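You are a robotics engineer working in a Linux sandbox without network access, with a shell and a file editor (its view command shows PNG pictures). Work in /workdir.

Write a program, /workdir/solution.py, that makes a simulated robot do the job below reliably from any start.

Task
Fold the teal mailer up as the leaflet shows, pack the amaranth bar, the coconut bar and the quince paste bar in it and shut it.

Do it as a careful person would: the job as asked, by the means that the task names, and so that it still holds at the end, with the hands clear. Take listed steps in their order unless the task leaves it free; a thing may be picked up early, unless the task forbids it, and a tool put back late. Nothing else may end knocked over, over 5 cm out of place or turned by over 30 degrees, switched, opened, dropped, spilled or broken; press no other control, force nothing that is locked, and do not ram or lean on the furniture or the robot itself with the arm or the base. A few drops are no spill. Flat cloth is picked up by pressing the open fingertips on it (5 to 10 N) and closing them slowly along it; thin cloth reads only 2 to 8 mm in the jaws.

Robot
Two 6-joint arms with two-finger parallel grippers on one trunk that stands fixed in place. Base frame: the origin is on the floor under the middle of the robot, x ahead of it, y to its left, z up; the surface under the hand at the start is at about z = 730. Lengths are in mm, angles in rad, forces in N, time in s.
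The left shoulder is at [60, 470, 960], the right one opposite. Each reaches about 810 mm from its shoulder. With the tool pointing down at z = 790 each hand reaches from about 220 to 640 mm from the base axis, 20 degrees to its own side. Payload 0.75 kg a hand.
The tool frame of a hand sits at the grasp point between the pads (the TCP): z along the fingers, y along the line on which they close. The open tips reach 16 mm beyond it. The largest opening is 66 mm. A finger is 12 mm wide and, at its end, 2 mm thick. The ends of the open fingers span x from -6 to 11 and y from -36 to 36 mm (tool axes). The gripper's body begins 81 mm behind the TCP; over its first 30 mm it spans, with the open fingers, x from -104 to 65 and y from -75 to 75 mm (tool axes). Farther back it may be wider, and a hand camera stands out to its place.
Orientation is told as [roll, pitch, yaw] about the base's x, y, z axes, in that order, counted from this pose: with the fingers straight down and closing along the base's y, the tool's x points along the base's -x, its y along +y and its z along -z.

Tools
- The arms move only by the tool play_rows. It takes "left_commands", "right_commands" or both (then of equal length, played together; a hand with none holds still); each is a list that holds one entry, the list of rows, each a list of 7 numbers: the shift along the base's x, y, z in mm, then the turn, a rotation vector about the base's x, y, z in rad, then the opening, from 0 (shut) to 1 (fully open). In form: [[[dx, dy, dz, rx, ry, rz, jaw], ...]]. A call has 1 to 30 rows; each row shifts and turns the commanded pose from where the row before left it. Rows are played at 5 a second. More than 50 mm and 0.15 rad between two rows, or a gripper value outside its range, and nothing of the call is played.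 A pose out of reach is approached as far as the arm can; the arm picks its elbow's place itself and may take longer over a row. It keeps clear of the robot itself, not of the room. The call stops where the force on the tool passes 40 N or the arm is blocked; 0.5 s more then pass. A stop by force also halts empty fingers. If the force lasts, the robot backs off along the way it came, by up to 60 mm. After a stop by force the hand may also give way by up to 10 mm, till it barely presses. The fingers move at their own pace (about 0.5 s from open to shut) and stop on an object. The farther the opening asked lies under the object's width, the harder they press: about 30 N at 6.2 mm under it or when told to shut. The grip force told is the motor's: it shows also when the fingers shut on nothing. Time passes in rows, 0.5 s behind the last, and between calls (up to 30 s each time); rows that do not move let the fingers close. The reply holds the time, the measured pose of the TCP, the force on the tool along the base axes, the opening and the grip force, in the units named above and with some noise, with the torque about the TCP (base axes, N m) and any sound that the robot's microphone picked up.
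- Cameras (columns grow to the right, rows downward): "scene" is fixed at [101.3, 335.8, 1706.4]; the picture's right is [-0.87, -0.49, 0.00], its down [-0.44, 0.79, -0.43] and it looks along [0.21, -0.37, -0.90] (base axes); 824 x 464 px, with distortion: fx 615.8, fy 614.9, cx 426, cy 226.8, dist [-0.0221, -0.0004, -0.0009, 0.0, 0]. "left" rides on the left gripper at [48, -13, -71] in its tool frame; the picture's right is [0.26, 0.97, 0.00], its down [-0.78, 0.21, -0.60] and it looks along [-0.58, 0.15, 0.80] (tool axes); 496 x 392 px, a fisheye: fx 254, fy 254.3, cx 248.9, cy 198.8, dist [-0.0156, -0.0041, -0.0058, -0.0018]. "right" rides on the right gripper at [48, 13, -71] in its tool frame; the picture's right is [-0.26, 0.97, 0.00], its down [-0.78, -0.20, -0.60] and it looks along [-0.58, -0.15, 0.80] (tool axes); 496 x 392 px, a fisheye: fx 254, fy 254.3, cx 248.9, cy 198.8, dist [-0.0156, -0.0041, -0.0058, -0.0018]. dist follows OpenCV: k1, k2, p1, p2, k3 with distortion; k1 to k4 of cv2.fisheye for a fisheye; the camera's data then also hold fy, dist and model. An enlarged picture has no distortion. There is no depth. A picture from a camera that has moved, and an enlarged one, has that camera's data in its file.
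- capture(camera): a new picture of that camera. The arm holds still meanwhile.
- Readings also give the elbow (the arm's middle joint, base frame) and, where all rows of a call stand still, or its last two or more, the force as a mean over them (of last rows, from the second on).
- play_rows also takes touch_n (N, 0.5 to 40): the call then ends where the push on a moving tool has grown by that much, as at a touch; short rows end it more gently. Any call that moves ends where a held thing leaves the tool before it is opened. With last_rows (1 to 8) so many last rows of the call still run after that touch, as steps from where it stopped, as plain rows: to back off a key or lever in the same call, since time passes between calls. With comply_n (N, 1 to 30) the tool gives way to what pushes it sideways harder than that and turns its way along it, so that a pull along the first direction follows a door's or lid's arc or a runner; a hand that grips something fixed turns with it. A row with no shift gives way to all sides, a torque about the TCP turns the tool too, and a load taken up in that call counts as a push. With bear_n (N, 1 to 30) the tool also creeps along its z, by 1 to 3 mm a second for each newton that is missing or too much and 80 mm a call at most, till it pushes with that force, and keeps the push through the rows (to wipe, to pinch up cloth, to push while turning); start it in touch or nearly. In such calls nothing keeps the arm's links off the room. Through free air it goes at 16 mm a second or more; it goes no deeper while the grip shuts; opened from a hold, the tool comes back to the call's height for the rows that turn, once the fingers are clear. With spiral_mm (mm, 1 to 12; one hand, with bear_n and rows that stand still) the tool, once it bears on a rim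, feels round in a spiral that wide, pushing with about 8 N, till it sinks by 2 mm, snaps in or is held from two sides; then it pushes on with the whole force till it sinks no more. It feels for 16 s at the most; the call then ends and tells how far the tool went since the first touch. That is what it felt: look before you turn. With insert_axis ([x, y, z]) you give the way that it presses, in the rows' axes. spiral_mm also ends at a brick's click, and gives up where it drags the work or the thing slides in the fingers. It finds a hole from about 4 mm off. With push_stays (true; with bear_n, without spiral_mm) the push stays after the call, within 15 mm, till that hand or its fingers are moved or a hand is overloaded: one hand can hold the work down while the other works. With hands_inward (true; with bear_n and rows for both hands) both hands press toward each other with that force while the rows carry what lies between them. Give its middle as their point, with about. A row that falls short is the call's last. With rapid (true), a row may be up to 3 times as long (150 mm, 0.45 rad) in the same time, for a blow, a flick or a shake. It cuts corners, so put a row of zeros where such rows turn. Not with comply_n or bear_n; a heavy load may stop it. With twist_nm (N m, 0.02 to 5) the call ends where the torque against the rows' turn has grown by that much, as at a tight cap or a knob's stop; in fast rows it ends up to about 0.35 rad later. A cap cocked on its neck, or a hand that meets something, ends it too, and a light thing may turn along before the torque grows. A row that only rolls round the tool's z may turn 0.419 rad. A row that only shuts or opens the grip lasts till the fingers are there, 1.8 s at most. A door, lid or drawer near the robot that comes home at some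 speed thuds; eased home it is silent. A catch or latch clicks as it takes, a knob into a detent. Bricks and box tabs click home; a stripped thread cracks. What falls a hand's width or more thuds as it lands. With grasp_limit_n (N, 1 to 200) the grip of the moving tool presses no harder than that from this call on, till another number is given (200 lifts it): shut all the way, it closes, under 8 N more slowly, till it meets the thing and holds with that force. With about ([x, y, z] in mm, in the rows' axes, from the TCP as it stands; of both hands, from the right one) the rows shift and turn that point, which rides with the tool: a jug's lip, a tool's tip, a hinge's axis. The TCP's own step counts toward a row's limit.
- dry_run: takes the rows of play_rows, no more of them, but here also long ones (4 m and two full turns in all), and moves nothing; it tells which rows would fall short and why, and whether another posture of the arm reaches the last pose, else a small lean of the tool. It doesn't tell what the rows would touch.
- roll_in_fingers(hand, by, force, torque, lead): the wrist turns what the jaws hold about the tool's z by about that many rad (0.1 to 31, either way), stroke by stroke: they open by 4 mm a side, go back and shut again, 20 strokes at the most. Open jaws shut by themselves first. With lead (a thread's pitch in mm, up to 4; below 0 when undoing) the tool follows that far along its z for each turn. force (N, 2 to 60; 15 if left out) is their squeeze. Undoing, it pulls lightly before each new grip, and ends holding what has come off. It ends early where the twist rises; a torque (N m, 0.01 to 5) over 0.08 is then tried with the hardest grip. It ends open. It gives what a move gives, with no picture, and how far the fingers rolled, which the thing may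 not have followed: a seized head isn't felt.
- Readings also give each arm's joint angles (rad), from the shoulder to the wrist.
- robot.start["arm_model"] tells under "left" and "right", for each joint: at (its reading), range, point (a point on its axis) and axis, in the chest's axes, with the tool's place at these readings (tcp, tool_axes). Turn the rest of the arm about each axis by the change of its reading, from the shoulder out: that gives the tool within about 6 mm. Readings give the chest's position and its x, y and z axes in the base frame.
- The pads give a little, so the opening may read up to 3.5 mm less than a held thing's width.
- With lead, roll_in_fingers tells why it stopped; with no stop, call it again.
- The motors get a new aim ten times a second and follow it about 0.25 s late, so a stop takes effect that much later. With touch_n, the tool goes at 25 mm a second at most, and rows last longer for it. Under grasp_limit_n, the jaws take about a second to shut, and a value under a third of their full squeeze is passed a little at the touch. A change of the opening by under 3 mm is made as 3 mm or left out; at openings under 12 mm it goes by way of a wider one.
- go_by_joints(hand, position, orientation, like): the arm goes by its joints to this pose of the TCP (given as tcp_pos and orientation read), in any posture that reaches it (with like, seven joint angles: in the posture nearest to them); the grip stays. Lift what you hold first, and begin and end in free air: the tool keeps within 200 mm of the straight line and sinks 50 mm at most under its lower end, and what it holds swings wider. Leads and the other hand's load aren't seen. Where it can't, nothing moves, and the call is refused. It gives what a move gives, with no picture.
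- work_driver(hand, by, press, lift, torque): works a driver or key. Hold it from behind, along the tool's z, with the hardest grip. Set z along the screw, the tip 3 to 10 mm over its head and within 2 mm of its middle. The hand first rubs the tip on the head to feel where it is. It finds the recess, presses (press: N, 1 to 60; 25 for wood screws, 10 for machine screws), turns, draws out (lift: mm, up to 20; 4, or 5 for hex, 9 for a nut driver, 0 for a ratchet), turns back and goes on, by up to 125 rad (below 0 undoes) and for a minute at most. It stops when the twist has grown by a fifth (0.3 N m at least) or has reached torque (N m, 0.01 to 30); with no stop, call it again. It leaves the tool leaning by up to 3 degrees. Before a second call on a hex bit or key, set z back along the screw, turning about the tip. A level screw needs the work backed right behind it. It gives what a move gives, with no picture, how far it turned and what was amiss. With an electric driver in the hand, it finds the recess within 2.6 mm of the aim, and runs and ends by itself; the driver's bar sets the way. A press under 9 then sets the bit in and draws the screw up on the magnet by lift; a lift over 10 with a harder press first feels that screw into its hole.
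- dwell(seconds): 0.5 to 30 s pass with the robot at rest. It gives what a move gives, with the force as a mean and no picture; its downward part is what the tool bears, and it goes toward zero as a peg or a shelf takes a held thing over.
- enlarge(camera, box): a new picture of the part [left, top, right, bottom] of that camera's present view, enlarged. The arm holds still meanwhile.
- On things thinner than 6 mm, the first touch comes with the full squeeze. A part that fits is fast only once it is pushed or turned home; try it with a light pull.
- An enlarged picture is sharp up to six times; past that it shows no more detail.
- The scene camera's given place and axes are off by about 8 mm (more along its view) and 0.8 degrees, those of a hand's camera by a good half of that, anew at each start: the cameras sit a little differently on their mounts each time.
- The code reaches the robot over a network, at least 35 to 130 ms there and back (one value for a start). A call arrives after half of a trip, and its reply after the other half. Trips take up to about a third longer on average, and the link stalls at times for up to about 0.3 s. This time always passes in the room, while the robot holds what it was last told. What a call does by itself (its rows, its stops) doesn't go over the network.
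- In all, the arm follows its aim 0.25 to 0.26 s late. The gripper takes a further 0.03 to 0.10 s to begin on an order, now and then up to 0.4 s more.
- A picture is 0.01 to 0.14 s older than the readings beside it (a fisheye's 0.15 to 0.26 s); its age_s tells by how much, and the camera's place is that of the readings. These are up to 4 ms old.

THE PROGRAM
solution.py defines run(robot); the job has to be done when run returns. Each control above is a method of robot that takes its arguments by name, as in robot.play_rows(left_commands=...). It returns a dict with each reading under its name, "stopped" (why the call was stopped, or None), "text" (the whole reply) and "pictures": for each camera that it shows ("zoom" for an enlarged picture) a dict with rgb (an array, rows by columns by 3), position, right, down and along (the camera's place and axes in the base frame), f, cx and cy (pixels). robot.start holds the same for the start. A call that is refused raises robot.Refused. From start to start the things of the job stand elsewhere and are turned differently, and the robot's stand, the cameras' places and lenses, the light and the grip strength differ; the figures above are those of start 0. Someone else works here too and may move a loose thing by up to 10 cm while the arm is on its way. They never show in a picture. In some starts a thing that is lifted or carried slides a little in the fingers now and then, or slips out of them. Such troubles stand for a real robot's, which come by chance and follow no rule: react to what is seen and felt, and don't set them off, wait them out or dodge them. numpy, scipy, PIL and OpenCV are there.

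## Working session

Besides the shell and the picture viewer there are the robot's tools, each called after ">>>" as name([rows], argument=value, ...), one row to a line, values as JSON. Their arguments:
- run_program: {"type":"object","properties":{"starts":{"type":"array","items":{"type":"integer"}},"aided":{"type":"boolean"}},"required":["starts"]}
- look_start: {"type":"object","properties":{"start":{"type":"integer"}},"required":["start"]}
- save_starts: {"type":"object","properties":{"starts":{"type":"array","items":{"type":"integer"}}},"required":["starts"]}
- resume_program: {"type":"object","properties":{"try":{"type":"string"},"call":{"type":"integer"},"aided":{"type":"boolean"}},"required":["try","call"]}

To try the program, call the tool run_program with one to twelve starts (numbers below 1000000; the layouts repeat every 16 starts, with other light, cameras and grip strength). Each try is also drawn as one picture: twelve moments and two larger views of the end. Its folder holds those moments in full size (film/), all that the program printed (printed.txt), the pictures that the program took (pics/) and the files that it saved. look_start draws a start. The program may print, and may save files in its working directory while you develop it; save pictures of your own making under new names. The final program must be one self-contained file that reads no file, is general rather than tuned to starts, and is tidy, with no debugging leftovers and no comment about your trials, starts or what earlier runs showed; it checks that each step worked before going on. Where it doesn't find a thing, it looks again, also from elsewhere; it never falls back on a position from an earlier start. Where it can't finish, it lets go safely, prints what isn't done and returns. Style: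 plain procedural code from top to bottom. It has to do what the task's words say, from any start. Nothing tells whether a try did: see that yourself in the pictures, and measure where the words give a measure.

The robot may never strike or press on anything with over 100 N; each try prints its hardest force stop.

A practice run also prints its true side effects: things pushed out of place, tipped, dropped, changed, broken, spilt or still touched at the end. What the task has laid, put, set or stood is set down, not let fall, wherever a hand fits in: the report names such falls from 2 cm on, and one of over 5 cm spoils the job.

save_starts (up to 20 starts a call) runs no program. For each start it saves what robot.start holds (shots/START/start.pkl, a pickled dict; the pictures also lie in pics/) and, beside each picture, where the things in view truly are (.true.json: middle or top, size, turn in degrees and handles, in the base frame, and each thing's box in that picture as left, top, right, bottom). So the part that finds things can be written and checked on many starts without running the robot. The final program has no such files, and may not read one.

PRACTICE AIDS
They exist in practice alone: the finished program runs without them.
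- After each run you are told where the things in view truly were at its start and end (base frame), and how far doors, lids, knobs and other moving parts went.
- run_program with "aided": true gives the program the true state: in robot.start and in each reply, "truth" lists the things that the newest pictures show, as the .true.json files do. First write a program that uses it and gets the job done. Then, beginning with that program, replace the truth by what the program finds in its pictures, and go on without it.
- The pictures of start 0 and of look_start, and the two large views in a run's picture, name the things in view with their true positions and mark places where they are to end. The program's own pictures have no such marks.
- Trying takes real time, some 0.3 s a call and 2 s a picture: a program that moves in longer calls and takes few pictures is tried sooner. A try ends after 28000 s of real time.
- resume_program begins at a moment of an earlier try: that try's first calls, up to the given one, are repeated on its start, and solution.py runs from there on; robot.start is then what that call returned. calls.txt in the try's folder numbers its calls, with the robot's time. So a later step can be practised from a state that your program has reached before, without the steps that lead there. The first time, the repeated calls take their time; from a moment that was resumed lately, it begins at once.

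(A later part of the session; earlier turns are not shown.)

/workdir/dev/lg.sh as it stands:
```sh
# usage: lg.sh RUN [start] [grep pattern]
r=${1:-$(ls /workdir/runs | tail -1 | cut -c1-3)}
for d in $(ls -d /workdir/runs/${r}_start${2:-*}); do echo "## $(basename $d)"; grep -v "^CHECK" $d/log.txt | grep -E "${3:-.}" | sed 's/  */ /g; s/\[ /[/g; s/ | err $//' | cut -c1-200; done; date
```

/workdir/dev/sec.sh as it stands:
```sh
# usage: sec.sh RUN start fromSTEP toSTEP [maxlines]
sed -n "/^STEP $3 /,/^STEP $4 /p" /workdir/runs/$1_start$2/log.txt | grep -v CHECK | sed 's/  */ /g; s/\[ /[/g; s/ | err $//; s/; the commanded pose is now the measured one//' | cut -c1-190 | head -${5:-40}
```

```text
truly, at the end (base frame, mm): teal mailer middle [371.0, -28.0, 731.0], turned -89.0 degrees; amaranth bar middle [367.0, -30.0, 741.0], turned -89.0 degrees; teal mailer inside top [375.0, -28.0, 733.0], turned -89.0 degrees; coconut bar middle [365.0, -30.0, 773.0], turned -89.0 degrees; quince paste bar middle [366.0, -25.0, 757.0], turned -88.0 degrees; folded t-shirt middle [383.0, -435.0, 761.0], turned -89.0 degrees; folded t-shirt middle [375.0, -443.0, 740.0], turned -91.0 degrees; teal mailer right wall top middle [373.0, -108.0, 791.0], turned to 81.7 degrees (shut 90.0, open 0.0); teal mailer left wall top middle [369.0, 52.0, 791.0], turned to 82.0 degrees (shut 90.0, open 0.0); teal mailer right outer wall middle [373.0, -112.0, 761.0], turned to 89.6 degrees (shut 90.0, open 0.0); teal mailer right front ear middle [344.0, -109.0, 760.0], turned to 89.4 degrees (shut 90.0, open 0.0); teal mailer right inner wall middle [373.0, -105.0, 763.0], turned to 97.6 degrees (shut 90.0, open 0.0); teal mailer right lid wing middle [374.0, -98.0, 767.0], turned to 94.5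 degrees (shut 90.0, open 0.0); teal mailer right back ear middle [402.0, -108.0, 759.0], turned to 89.5 degrees (shut 90.0, open 0.0); teal mailer left outer wall middle [369.0, 55.0, 761.0], turned to 89.6 degrees (shut 90.0, open 0.0); teal mailer left front ear middle [340.0, 51.0, 760.0], turned to 89.4 degrees (shut 90.0, open 0.0)
truly, parts that move: teal mailer back wall turns from 90 (shut) to 0 (open) degrees: -0 at the start, -0 to 93.6 on the way, 91.2 at the end; teal mailer right outer wall turns from 90 (shut) to 0 (open) degrees: -0 at the start, -0 to 90.4 on the way, 89.6 at the end; teal mailer front wall turns from 90 (shut) to 0 (open) degrees: 0 at the start, 0 to 139.4 on the way, 89.2 at the end; teal mailer right back ear turns from 90 (shut) to 0 (open) degrees: 0 at the start, -1.2 to 149.4 on the way, 89.5 at the end; teal mailer right front ear turns from 90 (shut) to 0 (open) degrees: -0 at the start, -9.5 to 146.9 on the way, 89.4 at the end; teal mailer right wall top turns from 90 (shut) to 0 (open) degrees: -0 at the start, -0.1 to 98.4 on the way, 81.7 at the end; teal mailer left outer wall turns from 90 (shut) to 0 (open) degrees: -0 at the start, -0 to 90.5 on the way, 89.6 at the end; teal mailer left back ear turns from 90 (shut) to 0 (open) degrees: 0 at the start, -7.5 to 152.7 on the way, 89.5 at the end

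start 94: the program ran to its end; ended at 1231 s after 624 calls; force stops 0; side effects: none; picture: runs/071_start94/film.png
truly, at the start (base frame, mm): teal mailer middle [438.0, -93.0, 731.0], turned -130.0 degrees; amaranth bar middle [334.0, 78.0, 738.0], turned -100.0 degrees; teal mailer inside top [441.0, -96.0, 733.0], turned -130.0 degrees; coconut bar middle [259.0, 122.0, 738.0], turned 108.0 degrees; quince paste bar middle [597.0, 139.0, 738.0], turned 160.0 degrees; teal mailer right front ear middle [311.0, -120.0, 731.0], turned to -0.0 degrees (shut 90.0, open 0.0); teal mailer front wall middle [376.0, -41.0, 731.0], turned to 0.0 degrees (shut 90.0, open 0.0); teal mailer right outer wall middle [365.0, -180.0, 731.0], turned to -0.0 degrees (shut 90.0, open 0.0); teal mailer right wall top middle [344.0, -205.0, 731.0], turned to -0.0 degrees (shut 90.0, open 0.0); teal mailer right inner wall middle [323.0, -229.0, 731.0], turned to -0.0 degrees (shut 90.0, open 0.0); teal mailer right back ear middle [433.0, -223.0, 731.0], turned to 0.0 degrees (shut 90.0, open 0.0); teal mailer back wall middle [500.0, -146.0, 731.0], turned to -0.0 degrees (shut 90.0, open 0.0); teal mailer left front ear middle [443.0, 36.0, 731.0], turned to -0.0 degrees (shut 90.0, open 0.0); teal mailer left outer wall middle [511.0, -7.0, 731.0], turned to -0.0 degrees (shut 90.0, open 0.0); teal mailer right lid wing middle [500.0, -268.0, 731.0], turned to 0.0 degrees (shut 90.0, open 0.0); teal mailer left back ear middle [565.0, -66.0, 731.0], turned to 0.0 degrees (shut 90.0, open 0.0)
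truly, at the end (base frame, mm): teal mailer middle [371.0, -32.0, 731.0], turned -88.0 degrees; amaranth bar middle [368.0, -34.0, 757.0], turned -88.0 degrees; teal mailer inside top [375.0, -32.0, 733.0], turned -88.0 degrees; coconut bar middle [368.0, -32.0, 741.0], turned 92.0 degrees; quince paste bar middle [371.0, -33.0, 773.0], turned 92.0 degrees; folded t-shirt middle [383.0, -485.0, 761.0], turned -89.0 degrees; teal mailer right wall top middle [373.0, -112.0, 791.0], turned to 84.0 degrees (shut 90.0, open 0.0); teal mailer left wall top middle [369.0, 48.0, 790.0], turned to 94.1 degrees (shut 90.0, open 0.0); folded t-shirt middle [375.0, -493.0, 740.0], turned -91.0 degrees; teal mailer right outer wall middle [374.0, -115.0, 761.0], turned to 89.6 degrees (shut 90.0, open 0.0); teal mailer right front ear middle [344.0, -113.0, 760.0], turned to 89.4 degrees (shut 90.0, open 0.0); teal mailer right inner wall middle [373.0, -108.0, 763.0], turned to 95.3 degrees (shut 90.0, open 0.0); teal mailer right lid wing middle [374.0, -102.0, 767.0], turned to 96.2 degrees (shut 90.0, open 0.0); teal mailer right back ear middle [402.0, -111.0, 759.0], turned to 89.5 degrees (shut 90.0, open 0.0); teal mailer left outer wall middle [369.0, 52.0, 761.0], turned to 89.6 degrees (shut 90.0, open 0.0); teal mailer left front ear middle [340.0, 47.0, 760.0], turned to 89.4 degrees (shut 90.0, open 0.0)
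truly, parts that move: teal mailer right front ear turns from 90 (shut) to 0 (open) degrees: -0 at the start, -8.6 to 144.1 on the way, 89.4 at the end; teal mailer front wall turns from 90 (shut) to 0 (open) degrees: 0 at the start, 0 to 138.9 on the way, 89.2 at the end; teal mailer right outer wall turns from 90 (shut) to 0 (open) degrees: -0 at the start, -0.1 to 90.4 on the way, 89.6 at the end; teal mailer right wall top turns from 90 (shut) to 0 (open) degrees: -0 at the start, -0.3 to 98.4 on the way, 84 at the end; teal mailer right inner wall turns from 90 (shut) to 0 (open) degrees: -0 at the start, -0 to 109 on the way, 95.3 at the end; teal mailer right back ear turns from 90 (shut) to 0 (open) degrees: 0 at the start, -1.2 to 147.9 on the way, 89.5 at the end; teal mailer back wall turns from 90 (shut) to 0 (open) degrees: -0 at the start, -0 to 93.5 on the way, 91.2 at the end; teal mailer left front ear turns from 90 (shut) to 0 (open) degrees: -0 at the start, -8.6 to 145.2 on the way, 89.4 at the end

start 95: the program ran to its end; ended at 1164 s after 605 calls; force stops 0; side effects: none; picture: runs/071_start95/film.png
truly, at the start (base frame, mm): teal mailer middle [295.0, -45.0, 731.0], turned -120.0 degrees; amaranth bar middle [446.0, 204.0, 738.0], turned -85.0 degrees; teal mailer inside top [299.0, -47.0, 733.0], turned -120.0 degrees; coconut bar middle [249.0, 225.0, 738.0], turned -98.0 degrees; quince paste bar middle [563.0, 185.0, 738.0], turned 134.0 degrees; teal mailer back wall middle [366.0, -85.0, 731.0], turned to -0.0 degrees (shut 90.0, open 0.0); teal mailer lid middle [435.0, -124.0, 731.0], turned to -0.0 degrees (shut 90.0, open 0.0); teal mailer right back ear middle [314.0, -173.0, 731.0], turned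 to 0.0 degrees (shut 90.0, open 0.0); teal mailer left back ear middle [415.0, 5.0, 731.0], turned to 0.0 degrees (shut 90.0, open 0.0); teal mailer right outer wall middle [239.0, -143.0, 731.0], turned to -0.0 degrees (shut 90.0, open 0.0); teal mailer right lid wing middle [389.0, -205.0, 731.0], turned to 0.0 degrees (shut 90.0, open 0.0); teal mailer left outer wall middle [351.0, 54.0, 731.0], turned to -0.0 degrees (shut 90.0, open 0.0); teal mailer left lid wing middle [481.0, -43.0, 731.0], turned to 0.0 degrees (shut 90.0, open 0.0); teal mailer front wall middle [225.0, -5.0, 731.0], turned to 0.0 degrees (shut 90.0, open 0.0); teal mailer right wall top middle [223.0, -171.0, 731.0], turned to -0.0 degrees (shut 90.0, open 0.0); teal mailer left wall top middle [368.0, 82.0, 731.0], turned to -0.0 degrees (shut 90.0, open 0.0)
truly, at the end (base frame, mm): teal mailer middle [375.0, -34.0, 731.0], turned -88.0 degrees; amaranth bar middle [372.0, -32.0, 741.0], turned -88.0 degrees; teal mailer inside top [379.0, -34.0, 733.0], turned -88.0 degrees; coconut bar middle [373.0, -33.0, 773.0], turned -88.0 degrees; quince paste bar middle [372.0, -34.0, 757.0], turned 92.0 degrees; folded t-shirt middle [333.0, -385.0, 761.0], turned -89.0 degrees; folded t-shirt middle [325.0, -393.0, 740.0], turned -91.0 degrees; teal mailer right wall top middle [377.0, -115.0, 791.0], turned to 81.3 degrees (shut 90.0, open 0.0); teal mailer left wall top middle [373.0, 46.0, 791.0], turned to 85.2 degrees (shut 90.0, open 0.0); teal mailer right outer wall middle [377.0, -118.0, 761.0], turned to 89.6 degrees (shut 90.0, open 0.0); teal mailer right front ear middle [348.0, -115.0, 760.0], turned to 89.4 degrees (shut 90.0, open 0.0); teal mailer right inner wall middle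 [377.0, -111.0, 763.0], turned to 97.9 degrees (shut 90.0, open 0.0); teal mailer right lid wing middle [378.0, -104.0, 767.0], turned to 96.9 degrees (shut 90.0, open 0.0); teal mailer right back ear middle [406.0, -114.0, 759.0], turned to 89.5 degrees (shut 90.0, open 0.0); teal mailer left outer wall middle [373.0, 49.0, 761.0], turned to 89.5 degrees (shut 90.0, open 0.0); teal mailer left front ear middle [343.0, 45.0, 760.0], turned to 89.4 degrees (shut 90.0, open 0.0)
truly, parts that move: teal mailer back wall turns from 90 (shut) to 0 (open) degrees: -0 at the start, -0 to 93.9 on the way, 91.2 at the end; teal mailer lid turns from 90 (shut) to 0 (open) degrees: -0 at the start, -81 to 91.4 on the way, 91.3 at the end; teal mailer right back ear turns from 90 (shut) to 0 (open) degrees: 0 at the start, -1.2 to 147.3 on the way, 89.5 at the end; teal mailer left back ear turns from 90 (shut) to 0 (open) degrees: 0 at the start, -7.6 to 152.8 on the way, 89.5 at the end; teal mailer right outer wall turns from 90 (shut) to 0 (open) degrees: -0 at the start, -0 to 90.4 on the way, 89.6 at the end; teal mailer right lid wing turns from 90 (shut) to 0 (open) degrees: 0 at the start, 0 to 163.4 on the way, 96.9 at the end; teal mailer left outer wall turns from 90 (shut) to 0 (open) degrees: -0 at the start, -0 to 90.5 on the way, 89.5 at the end; teal mailer left lid wing turns from 90 (shut) to 0 (open) degrees: 0 at the start, 0 to 153.2 on the way, 91.6 at the end

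start 105: the program ran to its end; ended at 1362 s after 679 calls; force stops 0; side effects: none; picture: runs/071_start105/film.png
truly, at the start (base frame, mm): teal mailer middle [394.0, -193.0, 731.0], turned -84.0 degrees; amaranth bar middle [535.0, 47.0, 738.0], turned 80.0 degrees; teal mailer inside top [398.0, -193.0, 733.0], turned -84.0 degrees; coconut bar middle [418.0, 49.0, 738.0], turned -9.0 degrees; quince paste bar middle [642.0, 87.0, 738.0], turned 117.0 degrees; teal mailer back wall middle [474.0, -185.0, 731.0], turned to -0.0 degrees (shut 90.0, open 0.0); teal mailer right outer wall middle [406.0, -306.0, 731.0], turned to -0.0 degrees (shut 90.0, open 0.0); teal mailer right back ear middle [484.0, -287.0, 731.0], turned to 0.0 degrees (shut 90.0, open 0.0); teal mailer right wall top middle [409.0, -338.0, 731.0], turned to -0.0 degrees (shut 90.0, open 0.0); teal mailer front wall middle [314.0, -202.0, 731.0], turned to 0.0 degrees (shut 90.0, open 0.0); teal mailer right front ear middle [325.0, -304.0, 731.0], turned to -0.0 degrees (shut 90.0, open 0.0); teal mailer right inner wall middle [413.0, -370.0, 731.0], turned to -0.0 degrees (shut 90.0, open 0.0); teal mailer lid middle [553.0, -176.0, 731.0], turned to -0.0 degrees (shut 90.0, open 0.0); teal mailer right lid wing middle [563.0, -269.0, 731.0], turned to 0.0 degrees (shut 90.0, open 0.0); teal mailer left back ear middle [462.0, -83.0, 731.0], turned to 0.0 degrees (shut 90.0, open 0.0); teal mailer left outer wall middle [382.0, -81.0, 731.0], turned to -0.0 degrees (shut 90.0, open 0.0)
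truly, at the end (base frame, mm): teal mailer middle [375.0, -30.0, 731.0], turned -88.0 degrees; amaranth bar middle [372.0, -30.0, 741.0], turned 91.0 degrees; teal mailer inside top [379.0, -30.0, 733.0], turned -88.0 degrees; coconut bar middle [614.0, 135.0, 749.0], turned -42.0 degrees; quince paste bar middle [646.0, 84.0, 738.0], turned 114.0 degrees; teal mailer left lid wing middle [446.0, 43.0, 841.0], turned to 91.9 degrees (shut 90.0, open 0.0); teal mailer left back ear middle [402.0, 50.0, 760.0], turned to 89.4 degrees (shut 90.0, open 0.0); teal mailer lid middle [463.0, -28.0, 826.0], turned to -44.5 degrees (shut 90.0, open 0.0); teal mailer tuck flap middle [485.0, -28.0, 883.0], turned to 75.1 degrees (shut 90.0, open 0.0); teal mailer back wall middle [427.0, -29.0, 761.0], turned to 89.5 degrees (shut 90.0, open 0.0); teal mailer left outer wall middle [373.0, 53.0, 761.0], turned to 89.6 degrees (shut 90.0, open 0.0); teal mailer left wall top middle [373.0, 50.0, 791.0], turned to 81.4 degrees (shut 90.0, open 0.0); teal mailer left inner wall middle [373.0, 46.0, 763.0], turned to 97.8 degrees (shut 90.0, open 0.0); mailer leaflet middle [803.0, -68.0, 863.0], turned -92.0 degrees; teal mailer left front ear middle [344.0, 49.0, 760.0], turned to 89.4 degrees (shut 90.0, open 0.0); teal mailer right lid wing middle [450.0, -98.0, 841.0], turned to 95.6 degrees (shut 90.0, open 0.0)
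truly, parts that move: teal mailer back wall turns from 90 (shut) to 0 (open) degrees: -0 at the start, -0.1 to 95.3 on the way, 89.5 at the end; teal mailer right outer wall turns from 90 (shut) to 0 (open) degrees: -0 at the start, -0.1 to 90.4 on the way, 89.6 at the end; teal mailer right back ear turns from 90 (shut) to 0 (open) degrees: 0 at the start, -1.2 to 149.1 on the way, 89.4 at the end; teal mailer right wall top turns from 90 (shut) to 0 (open) degrees: -0 at the start, -0.5 to 98.3 on the way, 82 at the end; teal mailer front wall turns from 90 (shut) to 0 (open) degrees: 0 at the start, 0 to 139.7 on the way, 89.1 at the end; teal mailer right front ear turns from 90 (shut) to 0 (open) degrees: -0 at the start, -10.1 to 147.7 on the way, 89.4 at the end; teal mailer right inner wall turns from 90 (shut) to 0 (open) degrees: -0 at the start, -0 to 108 on the way, 97.3 at the end; teal mailer lid turns from 90 (shut) to 0 (open) degrees: -0 at the start, -80.1 to 24.1 on the way, -44.5 at the end
pack the second bar: the coconut bar is not in the fingers
pack the second bar: the coconut bar is not in the fingers
pack the second bar: the coconut bar is not in the fingers
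pack the second bar: the coconut bar is not in the fingers
pack the second bar: the coconut bar is not in the fingers

start 156: the program ran to its end; ended at 1175 s after 579 calls; force stops 0; side effects: none; picture: runs/071_start156/film.png
truly, at the start (base frame, mm): teal mailer middle [313.0, -87.0, 731.0], turned -76.0 degrees; amaranth bar middle [416.0, 150.0, 738.0], turned 25.0 degrees; teal mailer inside top [317.0, -86.0, 733.0], turned -76.0 degrees; coconut bar middle [271.0, 211.0, 738.0], turned -177.0 degrees; quince paste bar middle [523.0, 119.0, 738.0], turned -54.0 degrees; teal mailer back wall middle [392.0, -67.0, 731.0], turned to -0.0 degrees (shut 90.0, open 0.0); teal mailer left inner wall middle [270.0, 85.0, 731.0], turned to -0.0 degrees (shut 90.0, open 0.0); teal mailer right back ear middle [415.0, -167.0, 731.0], turned to 0.0 degrees (shut 90.0, open 0.0); teal mailer right outer wall middle [341.0, -197.0, 731.0], turned to -0.0 degrees (shut 90.0, open 0.0); teal mailer left back ear middle [365.0, 31.0, 731.0], turned to 0.0 degrees (shut 90.0, open 0.0); teal mailer front wall middle [235.0, -107.0, 731.0], turned to 0.0 degrees (shut 90.0, open 0.0); teal mailer left wall top middle [278.0, 54.0, 731.0], turned to -0.0 degrees (shut 90.0, open 0.0); teal mailer left lid wing middle [446.0, 43.0, 731.0], turned to 0.0 degrees (shut 90.0, open 0.0); teal mailer left outer wall middle [286.0, 22.0, 731.0], turned to -0.0 degrees (shut 90.0, open 0.0); teal mailer lid middle [469.0, -48.0, 731.0], turned to -0.0 degrees (shut 90.0, open 0.0); teal mailer right wall top middle [349.0, -229.0, 731.0], turned to -0.0 degrees (shut 90.0, open 0.0)
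truly, at the end (base frame, mm): teal mailer middle [378.0, -28.0, 731.0], turned -89.0 degrees; amaranth bar middle [377.0, -28.0, 757.0], turned -89.0 degrees; teal mailer inside top [382.0, -28.0, 733.0], turned -89.0 degrees; coconut bar middle [378.0, -32.0, 741.0], turned 92.0 degrees; quince paste bar middle [377.0, -27.0, 773.0], turned -88.0 degrees; folded t-shirt middle [333.0, -385.0, 761.0], turned -89.0 degrees; folded t-shirt middle [325.0, -393.0, 740.0], turned -91.0 degrees; teal mailer right wall top middle [380.0, -108.0, 791.0], turned to 80.5 degrees (shut 90.0, open 0.0); teal mailer left wall top middle [376.0, 52.0, 791.0], turned to 84.3 degrees (shut 90.0, open 0.0); teal mailer right outer wall middle [380.0, -111.0, 761.0], turned to 89.6 degrees (shut 90.0, open 0.0); teal mailer right front ear middle [350.0, -109.0, 760.0], turned to 89.4 degrees (shut 90.0, open 0.0); teal mailer right inner wall middle [380.0, -104.0, 763.0], turned to 98.7 degrees (shut 90.0, open 0.0); teal mailer left outer wall middle [376.0, 56.0, 761.0], turned to 89.6 degrees (shut 90.0, open 0.0); teal mailer right lid wing middle [381.0, -98.0, 767.0], turned to 95.9 degrees (shut 90.0, open 0.0); teal mailer left front ear middle [347.0, 52.0, 760.0], turned to 89.4 degrees (shut 90.0, open 0.0); teal mailer right back ear middle [408.0, -107.0, 759.0], turned to 89.5 degrees (shut 90.0, open 0.0)
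truly, parts that move: teal mailer back wall turns from 90 (shut) to 0 (open) degrees: -0 at the start, -0 to 94.2 on the way, 91.2 at the end; teal mailer left inner wall turns from 90 (shut) to 0 (open) degrees: -0 at the start, -0 to 108.9 on the way, 94.9 at the end; teal mailer right back ear turns from 90 (shut) to 0 (open) degrees: 0 at the start, -1.2 to 146.9 on the way, 89.5 at the end; teal mailer right outer wall turns from 90 (shut) to 0 (open) degrees: -0 at the start, -0 to 90.4 on the way, 89.6 at the end; teal mailer left back ear turns from 90 (shut) to 0 (open) degrees: 0 at the start, -7.9 to 153.9 on the way, 89.5 at the end; teal mailer front wall turns from 90 (shut) to 0 (open) degrees: 0 at the start, 0 to 138.7 on the way, 89.2 at the end; teal mailer left wall top turns from 90 (shut) to 0 (open) degrees: -0 at the start, -0.1 to 94.6 on the way, 84.3 at the end; teal mailer left lid wing turns from 90 (shut) to 0 (open) degrees: 0 at the start, 0 to 153.4 on the way, 91.7 at the end
```

```bash
cd /workdir; sh dev/lg.sh 071 '*' 'AMISS|END|FAILED|HALT|Trace|Error|NOT SEEN|TEXT.*stopped' | cut -c1-230
```

```text
## 071_start105
 TEXT 332 stopped in row 5 (left hand): the held thing left the tool; the commanded pose is now the measured one
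 TEXT 407 stopped in row 6 (right hand): the held thing left the tool; the commanded pose is now the measured one
[550 t=1112] AMISS pack the second bar | the coconut bar is not in the fingers | at ['pack_bar', 'take_next_bar', 'take_bar']
[583 t=1176] AMISS pack the second bar | the coconut bar is not in the fingers | at ['pack_bar', 'take_next_bar', 'take_bar']
[615 t=1239] AMISS pack the second bar | the coconut bar is not in the fingers | at ['pack_bar', 'take_next_bar', 'take_bar']
[647 t=1300] AMISS pack the second bar | the coconut bar is not in the fingers | at ['pack_bar', 'take_next_bar', 'take_bar']
[679 t=1361] AMISS pack the second bar | the coconut bar is not in the fingers | at ['pack_bar', 'take_next_bar', 'take_bar']
FAILED 20
## 071_start156
 TEXT 302 stopped in row 6 (left hand): the held thing left the tool; the commanded pose is now the measured one
 TEXT 381 stopped in row 6 (right hand): the held thing left the tool; the commanded pose is now the measured one
END [579 t=1175] (378,-28,-89,t0) back=91 Linner=95 RBear=90 Router=90 LBear=90 front=89 Ltop=84 Lwing=92 Louter=90 lid=91 Rtop=80 RFear=89 Rinner=99 LFear=89 Rwing=96 tuck=88
## 071_start82
 TEXT 326 stopped in row 6 (left hand): the held thing left the tool; the commanded pose is now the measured one
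 TEXT 404 stopped in row 6 (right hand): the held thing left the tool; the commanded pose is now the measured one
END [644 t=1256] (376,-35,-89,t0) back=91 front=89 Louter=90 LBear=90 Router=90 LFear=89 RBear=90 Ltop=92 RFear=89 lid=91 Rtop=81 Lwing=90 Rinner=98 Linner=87 Rwing=98 tuck=88
## 071_start83
 TEXT 292 stopped in row 5 (left hand): the held thing left the tool; the commanded pose is now the measured one
 TEXT 370 stopped in row 6 (right hand): the held thing left the tool; the commanded pose is now the measured one
END [569 t=1158] (379,-33,-89,t0) Router=90 RBear=90 back=91 Rtop=83 RFear=89 front=89 Rinner=97 Rwing=95 lid=91 Lwing=92 Louter=90 LBear=90 Linner=90 Ltop=90 LFear=89 tuck=88
## 071_start84
 TEXT 322 stopped in row 5 (left hand): the held thing left the tool; the commanded pose is now the measured one
 TEXT 405 stopped in row 5 (right hand): the held thing left the tool; the commanded pose is now the measured one
END [622 t=1251] (376,-38,-90,t0) front=89 Linner=98 back=91 Router=90 RFear=89 Ltop=81 Louter=90 LFear=90 LBear=90 RBear=90 Rtop=82 Lwing=95 Rinner=97 lid=91 Rwing=99 tuck=88
## 071_start86
 TEXT 282 stopped in row 5 (left hand): the held thing left the tool; the commanded pose is now the measured one
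 TEXT 365 stopped in row 6 (right hand): the held thing left the tool; the commanded pose is now the measured one
[461 t=956] AMISS pack the first bar | the quince paste bar is not in the fingers | at ['pack_bar', 'take_next_bar', 'take_bar']
[498 t=1033] AMISS pack the first bar | the amaranth bar is not in the fingers | at ['pack_bar', 'set_down', 'check_load']
END [663 t=1334] (382,-34,-90,t0) front=89 LFear=89 Louter=90 RFear=89 back=91 Router=90 Ltop=84 LBear=90 Rtop=84 Linner=95 RBear=90 Lwing=93 Rinner=96 lid=91 tuck=88 Rwing=96
## 071_start88
 TEXT 332 stopped in row 5 (left hand): the held thing left the tool; the commanded pose is now the measured one
 TEXT 423 stopped in row 2 (right hand): the held thing left the tool; the commanded pose is now the measured one
[443 t=870] AMISS roll the right side over | the right wall has sprung open | at ['roll_side']
 TEXT 480 stopped in row 3 (right hand): the force on the tool passed its limit at 40 N (the readings are from after the stop); the commanded pose is now the measured one
[480 t=957] AMISS roll the right side over | a move was cut short (stopped in row 3 (right hand): the force on the tool passed its limit at 40 N (the readings are from after the stop); the comman | at
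 TEXT 517 stopped in row 3 (right hand): the force on the tool passed its limit at 40 N (the readings are from after the stop); the commanded pose is now the measured one
[517 t=1041] AMISS roll the right side over | a move was cut short (stopped in row 3 (right hand): the force on the tool passed its limit at 40 N (the readings are from after the stop); the comman | a
 TEXT 554 stopped in row 3 (right hand): the force on the tool passed its limit at 40 N (the readings are from after the stop); the commanded pose is now the measured one
[554 t=1127] AMISS roll the right side over | a move was cut short (stopped in row 3 (right hand): the force on the tool passed its limit at 40 N (the readings are from after the stop); the comman | a
 TEXT 591 stopped in row 3 (right hand): the force on the tool passed its limit at 40 N (the readings are from after the stop); the commanded pose is now the measured one
[591 t=1212] AMISS roll the right side over | a move was cut short (stopped in row 3 (right hand): the force on the tool passed its limit at 40 N (the readings are from after the stop); the comman | a
FAILED 15
## 071_start90
 TEXT 329 stopped in row 5 (left hand): the held thing left the tool; the commanded pose is now the measured one
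[444 t=870] AMISS roll the right side over | the right wall has sprung open | at ['roll_side']
 TEXT 481 stopped in row 3 (right hand): the force on the tool passed its limit at 40 N (the readings are from after the stop); the commanded pose is now the measured one
[481 t=957] AMISS roll the right side over | a move was cut short (stopped in row 3 (right hand): the force on the tool passed its limit at 40 N (the readings are from after the stop); the comman | at
 TEXT 517 stopped in row 3 (right hand): the force on the tool passed its limit at 40 N (the readings are from after the stop); the commanded pose is now the measured one
[517 t=1039] AMISS roll the right side over | a move was cut short (stopped in row 3 (right hand): the force on the tool passed its limit at 40 N (the readings are from after the stop); the comman | a
 TEXT 553 stopped in row 3 (right hand): the force on the tool passed its limit at 40 N (the readings are from after the stop); the commanded pose is now the measured one
[553 t=1121] AMISS roll the right side over | a move was cut short (stopped in row 3 (right hand): the force on the tool passed its limit at 40 N (the readings are from after the stop); the comman | a
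 TEXT 590 stopped in row 3 (right hand): the force on the tool passed its limit at 40 N (the readings are from after the stop); the commanded pose is now the measured one
[590 t=1204] AMISS roll the right side over | a move was cut short (stopped in row 3 (right hand): the force on the tool passed its limit at 40 N (the readings are from after the stop); the comman | a
FAILED 15
## 071_start91
 TEXT 353 stopped in row 5 (left hand): the held thing left the tool; the commanded pose is now the measured one
[605 t=1201] AMISS shut the lid | the right camera does not see the mailer as it should lie | at ['shut_lid', 'tip_lid', 'measure']
[638 t=1280] AMISS shut the lid | the right camera does not see the mailer as it should lie | at ['shut_lid', 'tip_lid', 'measure']
END [704 t=1430] (376,-39,-90,t0) Linner=85 LFear=89 Ltop=95 Louter=90 Router=90 Rtop=85 RBear=89 RFear=89 back=91 Rinner=94 front=89 Rwing=97 LBear=90 Lwing=89 lid=91 tuck=88
## 071_start93
 TEXT 333 stopped in row 5 (left hand): the held thing left the tool; the commanded pose is now the measured one
 TEXT 412 stopped in row 6 (right hand): the held thing left the tool; the commanded pose is now the measured one
END [638 t=1250] (371,-28,-89,t0) back=91 Router=90 front=89 RBear=90 RFear=89 Rtop=82 Louter=90 LBear=90 Rinner=98 LFear=89 lid=91 Rwing=94 Ltop=82 Linner=97 Lwing=93 tuck=88
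## 071_start94
 TEXT 332 stopped in row 5 (left hand): the held thing left the tool; the commanded pose is now the measured one
 TEXT 415 stopped in row 6 (right hand): the held thing left the tool; the commanded pose is now the measured one
END [624 t=1231] (371,-32,-88,t0) RFear=89 front=89 Router=90 Rtop=84 Rinner=95 RBear=90 back=91 LFear=89 Louter=90 Rwing=96 LBear=90 Ltop=94 lid=91 Linner=85 Lwing=92 tuck=88
## 071_start95
 TEXT 292 stopped in row 6 (left hand): the held thing left the tool; the commanded pose is now the measured one
 TEXT 375 stopped in row 6 (right hand): the held thing left the tool; the commanded pose is now the measured one
END [605 t=1164] (375,-34,-88,t0) back=91 lid=91 RBear=90 LBear=90 Router=90 Rwing=97 Louter=90 Lwing=92 front=89 Rtop=81 Ltop=85 Linner=94 LFear=89 Rinner=98 tuck=88 RFear=89
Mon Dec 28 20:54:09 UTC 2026
```

```bash
cd /workdir; for s in 88 90 95; do echo == $s; sh dev/sec.sh 071 $s 14 16 42; done | cut -c1-175
```

```text
== 88
STEP 14 raise the right side
[364 t=751] look l 73 0.89 [4 3 0] (367,-57,-87,t0) tuck=74
[373 t=776] look r 124 0.93 [1 6 -1] (370,45,-94,t0)
[379 t=786] prising (371,47,-93,t0) tip [154 -30 47] miss [-7 -2 -6] F [3 -3 1] w 39.5
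[381 t=787] prised (371,47,-93,t0) tip [178 -31 51] miss [0 -3 -4] F [-5 3 -2] w 39.5
[383 t=788] look r 103 0.93 [2 -3 -1] (371,47,-93,t0) | err back=5
[389 t=798] prising Rtop=8 Rinner=48 (372,49,-93,t0) tip [159 -21 51] miss [-2 5 -2] F [12 -1 9] w 40.7
[391 t=800] prised Rtop=0 Rinner=20 (372,49,-93,t0) tip [178 -27 54] miss [1 0 -2] F [-4 3 -3] w 39.5
[393 t=801] look r 103 0.92 [3 -3 -1] (372,49,-93,t1)
[396 t=809] up Rtop=8 Rinner=37 (372,49,-93,t0) tip [33 -23 106] miss [-2 2 2] F [6 -3 1] w 39.5
[400 t=816] look r 171 0.93 [0 1 1] (372,49,-93,t1) Router=49 Rtop=1 Rinner=22 | err Rtop=5 Rinner=-5
STEP 15 roll the right side over
[402 t=820] look r 151 0.95 [0 0 0] (372,49,-93,t1) | err Rtop=5 Rinner=-6
[406 t=828] landed Router=90 Rtop=4 RBear=90 Rinner=25 (373,49,-93,t1) tip [89 -15 81] miss [2 2 0] F [5 -3 1] w 27.3
[408 t=830] plunge Rtop=14 Rinner=45 (372,49,-93,t1) tip [82 -15 73] miss [-2 2 2] F [5 0 4] w 34.1
[410 t=831] plunge Rtop=24 Rinner=72 (372,49,-93,t1) tip [77 -15 61] miss [0 2 -2] F [4 0 5] w 34.1
[412 t=833] plunge RFear=90 Router=86 Rinner=113 (372,49,-93,t0) tip [81 -17 44] miss [6 0 -7] F [-1 2 5] w 34.3
[414 t=835] plunge Router=90 Rtop=20 Rinner=136 (372,48,-93,t0) tip [81 -19 35] miss [2 -2 -7] F [3 -1 4] w 28.1
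[416 t=838] plunge Rtop=22 (372,48,-93,t0) tip [77 -20 34] miss [-2 -2 -3] F [1 -2 3] w 20.8
[418 t=840] plunge Rtop=20 (372,48,-93,t0) tip [76 -19 28] miss [0 -1 -1] F [5 -3 2] w 27.3
[420 t=842] plunge (372,48,-93,t0) tip [71 -18 13] miss [0 0 0] F [7 -4 4] w 29.2
[422 t=844] snapped Rtop=48 Rinner=125 (371,47,-94,t1) tip [79 -20 13] miss [2 2 -3] F [-3 3 -7] w 14.2
 TEXT 423 stopped in row 2 (right hand): the held thing left the tool
[430 t=854] pinch Rtop=62 Rinner=118 (371,47,-94,t0) tip [82 -19 17] miss [2 1 -1] F [-8 5 19] w 8.5
[434 t=858] pinch Rtop=68 Rinner=112 (370,45,-95,t0) tip [84 -22 15] miss [4 -2 -3] F [-21 5 18] w 8.7
[438 t=862] pinch Rtop=72 Rinner=108 (369,43,-95,t0) tip [86 -23 14] miss [6 -3 -4] F [-19 5 20] w 8.6
[443 t=870] look r 107 0.86 [0 2 -1] (372,46,-93,t2) front=90 Router=89 Rtop=39 Rinner=80 | err Router=-39 Rinner=-7
[443 t=870] AMISS roll the right side over | the right wall has sprung open | at ['roll_side']
[459 t=924] look l 35 0.95 [2 2 0] (373,44,-94,t0) Router=52 RBear=87 | err Rinner=-25 tuck=-9
[465 t=939] look r 99 0.8 [3 3 -1] (374,44,-94,t3) | err Rtop=8 Rinner=-19 lid=6 tuck=-7
[469 t=947] landed (374,45,-93,t3) tip [87 -18 81] miss [0 -1 0] F [4 -2 2] w 27.6
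[471 t=949] plunge (374,45,-93,t3) tip [80 -20 70] miss [-3 -3 -1] F [4 -3 1] w 33.5
[473 t=950] plunge front=88 RFear=96 Rtop=42 RBear=94 (374,45,-93,t0) tip [77 -17 65] miss [0 0 3] F [9 -2 11] w 33.9
[475 t=952] plunge RFear=100 Rtop=64 RBear=98 Rinner=55 (374,45,-93,t0) tip [76 -16 64] miss [1 1 13] F [11 -6 33] w 33.9
[477 t=954] plunge RFear=112 RBear=112 (374,46,-93,t0) tip [76 -16 62] miss [-2 2 21] F [17 -10 29] w 28.6
[479 t=956] plunge RFear=126 Router=55 RBear=127 (374,46,-93,t0) tip [76 -15 60] miss [-3 3 23] F [18 -10 28] w 23.0
 TEXT 480 stopped in row 3 (right hand): the force on the tool passed its limit at 40 N (the readings are from after the stop)
[480 t=957] AMISS roll the right side over | a move was cut short (stopped in row 3 (right hand): the force on the tool passed its limit at 40 N (the readings are from after t
[496 t=1008] look l 40 1.0 [2 1 0] (375,45,-93,t0) RFear=92 Router=49 Rtop=40 RBear=87 Rinner=75 | err Rinner=-13 tuck=-9
[502 t=1022] look r 106 0.91 [3 2 0] (375,45,-93,t2) | err Rinner=-11 lid=6 tuck=-5
[506 t=1031] landed (375,45,-93,t2) tip [89 -16 81] miss [1 1 0] F [4 -2 1] w 28.3
[508 t=1032] plunge (375,45,-93,t2) tip [81 -19 70] miss [-2 -2 -2] F [5 -3 1] w 34.5
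== 90
STEP 14 raise the right side
[368 t=752] look l 41 0.95 [4 -4 0] (372,-60,-87,t0) tuck=75 | err RBear=5 RFear=5 Ltop=-5 Linner=5
[377 t=778] look r 97 0.9 [3 -4 0] (369,47,-91,t1) | err RBear=5 RFear=5 Ltop=-5 Linner=5
[383 t=788] prising Rinner=2 (370,48,-90,t0) tip [155 -33 47] miss [-6 -6 -5] F [3 -2 1] w 39.5
[385 t=790] prised (370,48,-90,t0) tip [179 -30 54] miss [1 -3 -2] F [-4 3 -2] w 39.5
[387 t=791] look r 99 0.94 [2 -3 0] (370,48,-90,t0) | err RBear=5 back=6 RFear=5 Ltop=-5
[393 t=800] prising Rtop=7 Rinner=50 (371,50,-90,t0) tip [159 -26 52] miss [-2 1 -1] F [10 1 10] w 40.2
[395 t=802] prised Rtop=0 Rinner=21 (371,50,-90,t0) tip [180 -26 55] miss [2 0 -1] F [-4 3 -3] w 39.5
[397 t=804] look r 106 0.94 [3 -2 0] (371,50,-90,t0) | err RBear=5 RFear=5 Ltop=-5
[400 t=812] up Rtop=9 Rinner=40 (371,49,-90,t0) tip [35 -26 104] miss [0 -2 0] F [6 -3 2] w 39.5
[404 t=819] look r 160 0.88 [-1 2 1] (371,49,-90,t0) Router=48 Rtop=1 Rinner=23 | err Rtop=6 Rinner=-6 Ltop=-5
STEP 15 roll the right side over
[406 t=823] look r 148 0.93 [1 2 1] (370,49,-90,t0) | err Rtop=6 Rinner=-6 Ltop=-5
[410 t=831] landed RBear=90 Router=90 Rtop=6 Rinner=30 RFear=90 (370,49,-90,t0) tip [88 -16 79] miss [1 1 -1] F [6 -3 1] w 28.0
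[412 t=833] plunge Rtop=17 Rinner=48 (370,49,-90,t0) tip [81 -16 71] miss [-3 1 0] F [7 -1 3] w 33.6
[414 t=835] plunge Rtop=28 Rinner=73 (370,49,-90,t0) tip [78 -16 60] miss [1 1 -2] F [4 -2 5] w 33.9
[416 t=837] plunge Router=87 Rinner=117 (370,49,-90,t0) tip [82 -17 43] miss [7 0 -7] F [-1 1 5] w 34.3
[418 t=838] plunge Router=90 Rtop=25 Rinner=134 (370,49,-90,t0) tip [82 -20 34] miss [4 -3 -7] F [2 -1 4] w 29.7
[420 t=840] plunge Rtop=27 (370,49,-90,t0) tip [79 -22 34] miss [-1 -4 -3] F [1 -2 5] w 21.0
[422 t=842] plunge Rtop=24 (370,49,-90,t0) tip [77 -20 26] miss [1 -2 -4] F [3 -2 2] w 27.3
[424 t=844] plunge Rtop=21 (370,49,-90,t0) tip [71 -19 11] miss [0 -1 -2] F [6 -3 2] w 30.4
[426 t=847] snapped Rtop=49 Rinner=125 (369,48,-91,t1) tip [80 -21 12] miss [3 1 -4] F [-5 3 -6] w 14.3
[431 t=853] pinch Rtop=62 Rinner=118 (368,47,-91,t0) tip [83 -23 13] miss [3 -3 -5] F [-12 5 15] w 8.8
[435 t=858] pinch Rtop=67 Rinner=113 (367,45,-92,t0) tip [85 -25 11] miss [5 -5 -7] F [-22 5 21] w 8.8
[439 t=862] pinch Rtop=71 Rinner=109 (366,44,-92,t0) tip [86 -26 11] miss [6 -6 -7] F [-24 7 23] w 8.8
[444 t=870] look r 110 0.95 [-2 3 0] (369,47,-90,t2) Router=52 Rtop=40 Rinner=79 RFear=86 | err Rinner=-6 Ltop=-5
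[444 t=870] AMISS roll the right side over | the right wall has sprung open | at ['roll_side']
[460 t=924] look l 38 1.0 [0 1 0] (371,45,-91,t0) RBear=87 | err Rtop=-10 tuck=-20 Rinner=-6 Ltop=-5
[466 t=939] look r 97 0.84 [1 5 -1] (369,46,-91,t2) | err tuck=-20 Ltop=-5
[470 t=947] landed (369,46,-91,t2) tip [87 -16 82] miss [0 1 1] F [4 -2 1] w 27.3
[472 t=949] plunge (369,46,-91,t2) tip [80 -21 70] miss [-3 -4 -2] F [3 -2 1] w 34.3
[474 t=950] plunge Rtop=45 Rinner=76 RFear=90 (369,48,-90,t0) tip [77 -18 64] miss [0 -1 2] F [11 -6 12] w 34.6
[476 t=952] plunge RBear=89 Router=50 Rtop=68 Rinner=51 (369,48,-90,t0) tip [76 -17 63] miss [1 0 12] F [9 -7 31] w 34.6
[478 t=954] plunge RBear=100 RFear=100 (369,49,-90,t0) tip [76 -16 61] miss [-2 1 20] F [18 -10 29] w 29.0
[480 t=956] plunge RBear=118 Router=54 Rtop=58 Rinner=61 RFear=117 (369,49,-90,t0) tip [77 -15 59] miss [-3 3 22] F [19 -10 29] w 22.4
 TEXT 481 stopped in row 3 (right hand): the force on the tool passed its limit at 40 N (the readings are from after the stop)
[481 t=957] AMISS roll the right side over | a move was cut short (stopped in row 3 (right hand): the force on the tool passed its limit at 40 N (the readings are from after t
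[497 t=1010] look l 37 1.0 [0 1 0] (369,49,-90,t0) RBear=87 Router=52 Rtop=40 Rinner=73 RFear=86 | err tuck=-24 Rinner=-23 Ltop=-5
[502 t=1020] look r 95 0.85 [2 4 0] (369,48,-91,t2) | err Rtop=8 tuck=-24 Rinner=-18 Ltop=-5
[506 t=1029] landed (369,49,-90,t2) tip [86 -18 81] miss [-1 -1 0] F [5 -2 1] w 27.6
[508 t=1031] plunge (369,49,-90,t2) tip [79 -19 70] miss [-5 -2 -2] F [4 -2 1] w 35.0
[510 t=1032] plunge RBear=90 Rtop=47 RFear=93 (369,50,-90,t0) tip [76 -17 65] miss [0 0 3] F [12 -7 15] w 35.3
== 95
STEP 14 raise the right side
[328 t=666] look l 76 0.93 [3 1 0] (366,-53,-91,t0) tuck=76
[337 t=691] look r 84 0.89 [-1 4 0] (373,43,-93,t1)
[343 t=700] prising Rtop=11 Rinner=44 (374,45,-92,t0) tip [158 -24 51] miss [-3 3 -2] F [10 0 7] w 40.2
[345 t=702] prised Rtop=-0 Rinner=18 (374,45,-92,t0) tip [178 -27 56] miss [0 1 0] F [-4 3 -2] w 39.4
[347 t=703] look r 82 0.85 [3 -3 0] (374,45,-92,t0)
[350 t=711] up Rtop=9 Rinner=33 (374,45,-92,t0) tip [34 -24 106] miss [-1 0 3] F [6 -4 2] w 39.5
[354 t=718] look r 151 0.92 [1 1 0] (374,46,-92,t0) Router=49 Rtop=1 Rinner=19
STEP 15 roll the right side over
[356 t=722] look r 143 0.95 [0 0 1] (374,46,-92,t0)
[360 t=730] landed RBear=90 Router=90 Rtop=8 Rinner=29 RFear=90 (374,46,-92,t0) tip [88 -17 79] miss [1 1 -1] F [6 -2 2] w 28.2
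[362 t=731] plunge Rtop=18 Rinner=43 (374,46,-92,t0) tip [80 -16 73] miss [-4 1 1] F [5 -2 5] w 33.8
[364 t=732] plunge Rtop=43 Rinner=49 (374,46,-92,t0) tip [75 -16 61] miss [-2 1 -1] F [2 0 5] w 34.1
[366 t=734] plunge Router=85 Rtop=77 Rinner=51 (374,46,-92,t0) tip [79 -18 46] miss [4 -1 -5] F [-1 1 6] w 34.2
[368 t=735] plunge Router=89 Rtop=92 Rinner=67 (374,46,-92,t0) tip [81 -20 34] miss [3 -2 -8] F [2 -1 2] w 29.6
[370 t=737] plunge Rinner=73 (374,46,-93,t0) tip [80 -22 32] miss [0 -4 -5] F [1 -1 4] w 21.8
[372 t=739] plunge Rinner=67 (374,46,-93,t0) tip [76 -21 26] miss [0 -3 -3] F [5 -2 2] w 25.9
[374 t=741] plunge Rtop=93 Rinner=65 (374,46,-93,t0) tip [72 -19 13] miss [1 -1 0] F [6 -2 2] w 29.1
 TEXT 375 stopped in row 6 (right hand): the held thing left the tool
[379 t=746] snapped Rtop=71 Rinner=104 (375,46,-93,t1) tip [79 -19 13] miss [2 3 -3] F [-4 4 -5] w 13.3
[384 t=752] pinch Rtop=72 Rinner=108 (374,45,-93,t0) tip [82 -21 13] miss [2 -1 -5] F [-9 6 17] w 8.3
[388 t=756] pinch Rtop=78 Rinner=103 (373,44,-94,t0) tip [83 -23 13] miss [3 -3 -5] F [-24 9 20] w 8.5
 TEXT 390 heard: click
[392 t=760] pinch front=87 Rtop=82 Rinner=98 (372,42,-94,t0) tip [85 -24 12] miss [5 -4 -6] F [-22 6 21] w 8.5
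[397 t=767] look r 89 0.91 [-1 3 -1] (374,44,-93,t2) front=89
STEP 16 fold the right wing
```

```bash
cd /workdir; python3 - <<'E'
import re,glob
for f in sorted(glob.glob('runs/071_*/log.txt')+glob.glob('runs/068_*/log.txt')):
    out=[]; cur={}; first=True; side=None; n=0; row=''
    for l in open(f):
        if l.startswith('STEP'):
            if row: out.append(row)
            row=''; n=0; side={'12':'L','15':'R'}.get(l.split()[1])
        for k,v in re.findall(r'(\w+)=(-?\d+)',l.split('| err')[0]): cur[k]=v
        if side and ('landed' in l or 'plunge' in l) and n<4:
            n+=1; row+=f" {cur.get(side+'top')}/{cur.get(side+'inner')}"
        if side and 'pinch' in l and len(row)<40: row+=' p'+cur.get(side+'top')
    print(f[5:17].ljust(13),*[r.ljust(42) for r in out],sep='|')
E
sh dev/sec.sh 071 86 1 2 12 | cut -c1-150;  sh dev/sec.sh 071 86 19 22 50 | cut -c1-150
```

```text
068_start140 | 8/22 22/36 61/36 84/52 p82               | 8/26 21/40 46/43 78/53                   
068_start64/ | 10/19 25/29 62/29 76/45 p83              | 8/24 19/38 48/41 84/41 p74 p83           
068_start65/ | 14/18 30/24 60/24 80/50 p75 p86          | 10/18 27/30 55/30 90/32 p74 p81          
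068_start66/ 
068_start69/ | 8/25 25/38 55/38 90/42 p74 p81           | 6/24 23/39 48/39 86/41 p76 p83           
068_start71/ | 9/18 30/28 65/28 91/46 p75 p83           | 10/27 25/37 56/37 97/37 p74 p80 p83      
068_start72/ | 9/22 23/35 47/35 81/42 p76 p84           | 7/26 20/40 50/43 89/43 p79 p87           
068_start74/ | 14/8 33/17 68/17 85/44 p80 p86           
068_start78/ | 21/6 41/12 71/12 90/32 p75 p84           | 10/22 24/34 47/35 80/43 p81              
068_start89/ | 15/10 38/18 68/18 93/42 p79 p83          | 7/27 18/42 43/45 76/50 p71 p76 p80       
071_start105 | 13/14 30/22 63/22 93/44                  | 8/27 22/40 47/42 84/49 p82               
071_start156 | 8/24 21/35 54/38 79/54 p81               | 6/24 21/38 47/40 83/44                   
071_start82/ | 16/14 35/21 66/21 92/43 p81              | 6/22 20/38 48/40 88/40 p74 p81           
071_start83/ | 17/14 36/21 69/21 91/40 p84              | 8/27 20/42 47/44 86/44 p82               
071_start84/ | 8/24 25/36 56/36 92/38 p74 p80           | 8/26 25/38 56/38 90/43 p75 p82           
071_start86/ | 12/19 30/27 62/27 84/49 p75 p84          | 8/28 23/40 49/40 83/47 p80 p84           
071_start88/ | 8/25 20/37 49/40 74/59 p81               
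071_start90/ | 8/22 25/34 56/34 78/57 p76 p87           
071_start91/ | 7/19 24/31 58/31 76/43 p76 p85           | 12/18 34/27 64/27 92/34 p80 p85          
071_start93/ | 9/21 26/30 58/30 85/45 p82               | 12/19 30/27 59/27 92/30 p75 p82          
071_start94/ | 7/24 21/38 50/38 85/47 p74 p82           | 7/27 21/42 51/42 95/42 p80 p84           
071_start95/ | 15/14 34/21 64/21 92/35 p74 p86          | 8/29 18/43 43/49 77/51 p72 p78 p82       
STEP 1 make room on the table
[26 t=43] saw coc [314. 214. -0.] 80 1.33 true [308, 216, 738] -100 t0
[33 t=52] coc gripped true [310, 216, 738] -100 t0 tip [314. 213. 733.] w 31.4 g 8.3 (335,-59,-71,t0) 
[38 t=60] coc down true [557, 259, 739] 0 t0 tip [561. 257. 732.] w 31.4 g 8.3 (335,-59,-71,t0) 
[41 t=64] coc left true [557, 259, 738] 0 t0 tip [561. 257. 821.] w 40.6 g 0.1 (335,-59,-71,t0) 
STEP 2 crease the tuck flap
STEP 19 pack the first bar
[440 t=917] look l 87 0.89 [6 -9 0] (382,-33,-90,t0)
[440 t=917] saw coc 0 true [557, 259, 738] 0 t0
[455 t=946] saw qui [594. 166. -2.] 136 1.34 true [589, 168, 738] 136 t0
[461 t=956] qui gripped true [528, 179, 738] 135 t0 tip [596. 168. 732.] w 0.7 g 0.9 (382,-33,-90,t0) 
[461 t=956] AMISS pack the first bar | the quince paste bar is not in the fingers | at ['pack_bar', 'take_next_bar', 'take_bar']
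[472 t=980] look l 128 0.96 [1 -1 1] (382,-33,-90,t0)
[472 t=980] saw qui 0 true [526, 180, 738] 136 t0
[487 t=1011] saw ama [465. 184. -3.] 88 1.28 true [461, 186, 738] 88 t0
[494 t=1024] ama gripped true [460, 186, 738] 89 t0 tip [468. 181. 741.] w 42.9 g 4.7 (382,-33,-90,t0) 
[498 t=1033] AMISS pack the first bar | the amaranth bar is not in the fingers | at ['pack_bar', 'set_down', 'check_load']
[510 t=1071] look l 128 0.99 [1 0 1] (382,-33,-90,t0)
[510 t=1071] saw ama 0 true [460, 187, 738] 89 t0
[525 t=1102] saw qui [524. 173. -6.] 134 1.23 true [519, 176, 736] 134 t0
[532 t=1112] qui gripped true [523, 181, 736] 135 t0 tip [528. 174. 735.] w 29.0 g 2.5 (382,-33,-90,t0) 
[538 t=1122] qui down true [384, -31, 741] 90 t0 tip [386. -39. 737.] w 29.4 g 4.5 (382,-33,-90,t0) 
[541 t=1126] qui left true [384, -31, 739] 90 t0 tip [387. -15. 822.] w 44.2 g 0.1 (382,-33,-90,t0) 
[543 t=1128] look l 128 0.98 [-1 -1 1] (382,-33,-90,t0)
[543 t=1128] saw qui [390. -35. -0.] 90 1.37 true [384, -31, 739] 90 t0
STEP 20 pack the second bar
[547 t=1133] look l 126 0.98 [1 -1 0] (382,-33,-90,t0)
[562 t=1160] saw ama [464. 185. -2.] 89 1.31 true [460, 187, 738] 89 t0
[569 t=1169] ama gripped true [460, 187, 738] 89 t0 tip [464. 183. 733.] w 34.3 g 5.5 (382,-33,-90,t0) 
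[575 t=1178] ama down true [382, -31, 757] 89 t0 tip [386. -36. 752.] w 34.3 g 4.8 (382,-33,-90,t0) 
[578 t=1182] ama left true [382, -31, 753] 89 t0 tip [385. -11. 832.] w 44.2 g 0.0 (382,-33,-90,t0) 
[580 t=1184] look l 128 0.98 [0 0 1] (382,-33,-90,t0)
[580 t=1184] saw ama [388. -32. 18.] 89 1.29 true [382, -31, 753] 89 t0
[580 t=1184] saw qui 0 true [384, -31, 739] 90 t0
STEP 21 pack the third bar
[584 t=1189] look l 131 0.98 [0 0 1] (382,-33,-90,t0)
[599 t=1211] saw coc [561. 256. -0.] 0 1.2 true [557, 259, 738] 0 t0
[605 t=1220] coc gripped true [556, 258, 738] 0 t0 tip [559. 255. 731.] w 31.7 g 5.5 (382,-33,-90,t0) 
[611 t=1230] coc down true [382, -33, 771] -89 t1 tip [385. -35. 765.] w 31.7 g 4.8 (382,-33,-90,t0) 
[614 t=1234] coc left true [380, -32, 769] -88 t0 tip [386. -9. 846.] w 39.6 g 0.0 (382,-33,-90,t0) 
[616 t=1235] look l 129 0.98 [-1 -1 1] (382,-33,-90,t0)
[616 t=1235] saw coc [385. -37. 30.] 92 1.29 true [380, -32, 769] -88 t0
[616 t=1235] saw ama 0 true [381, -30, 753] 91 t0
STEP 22 shut the lid
```

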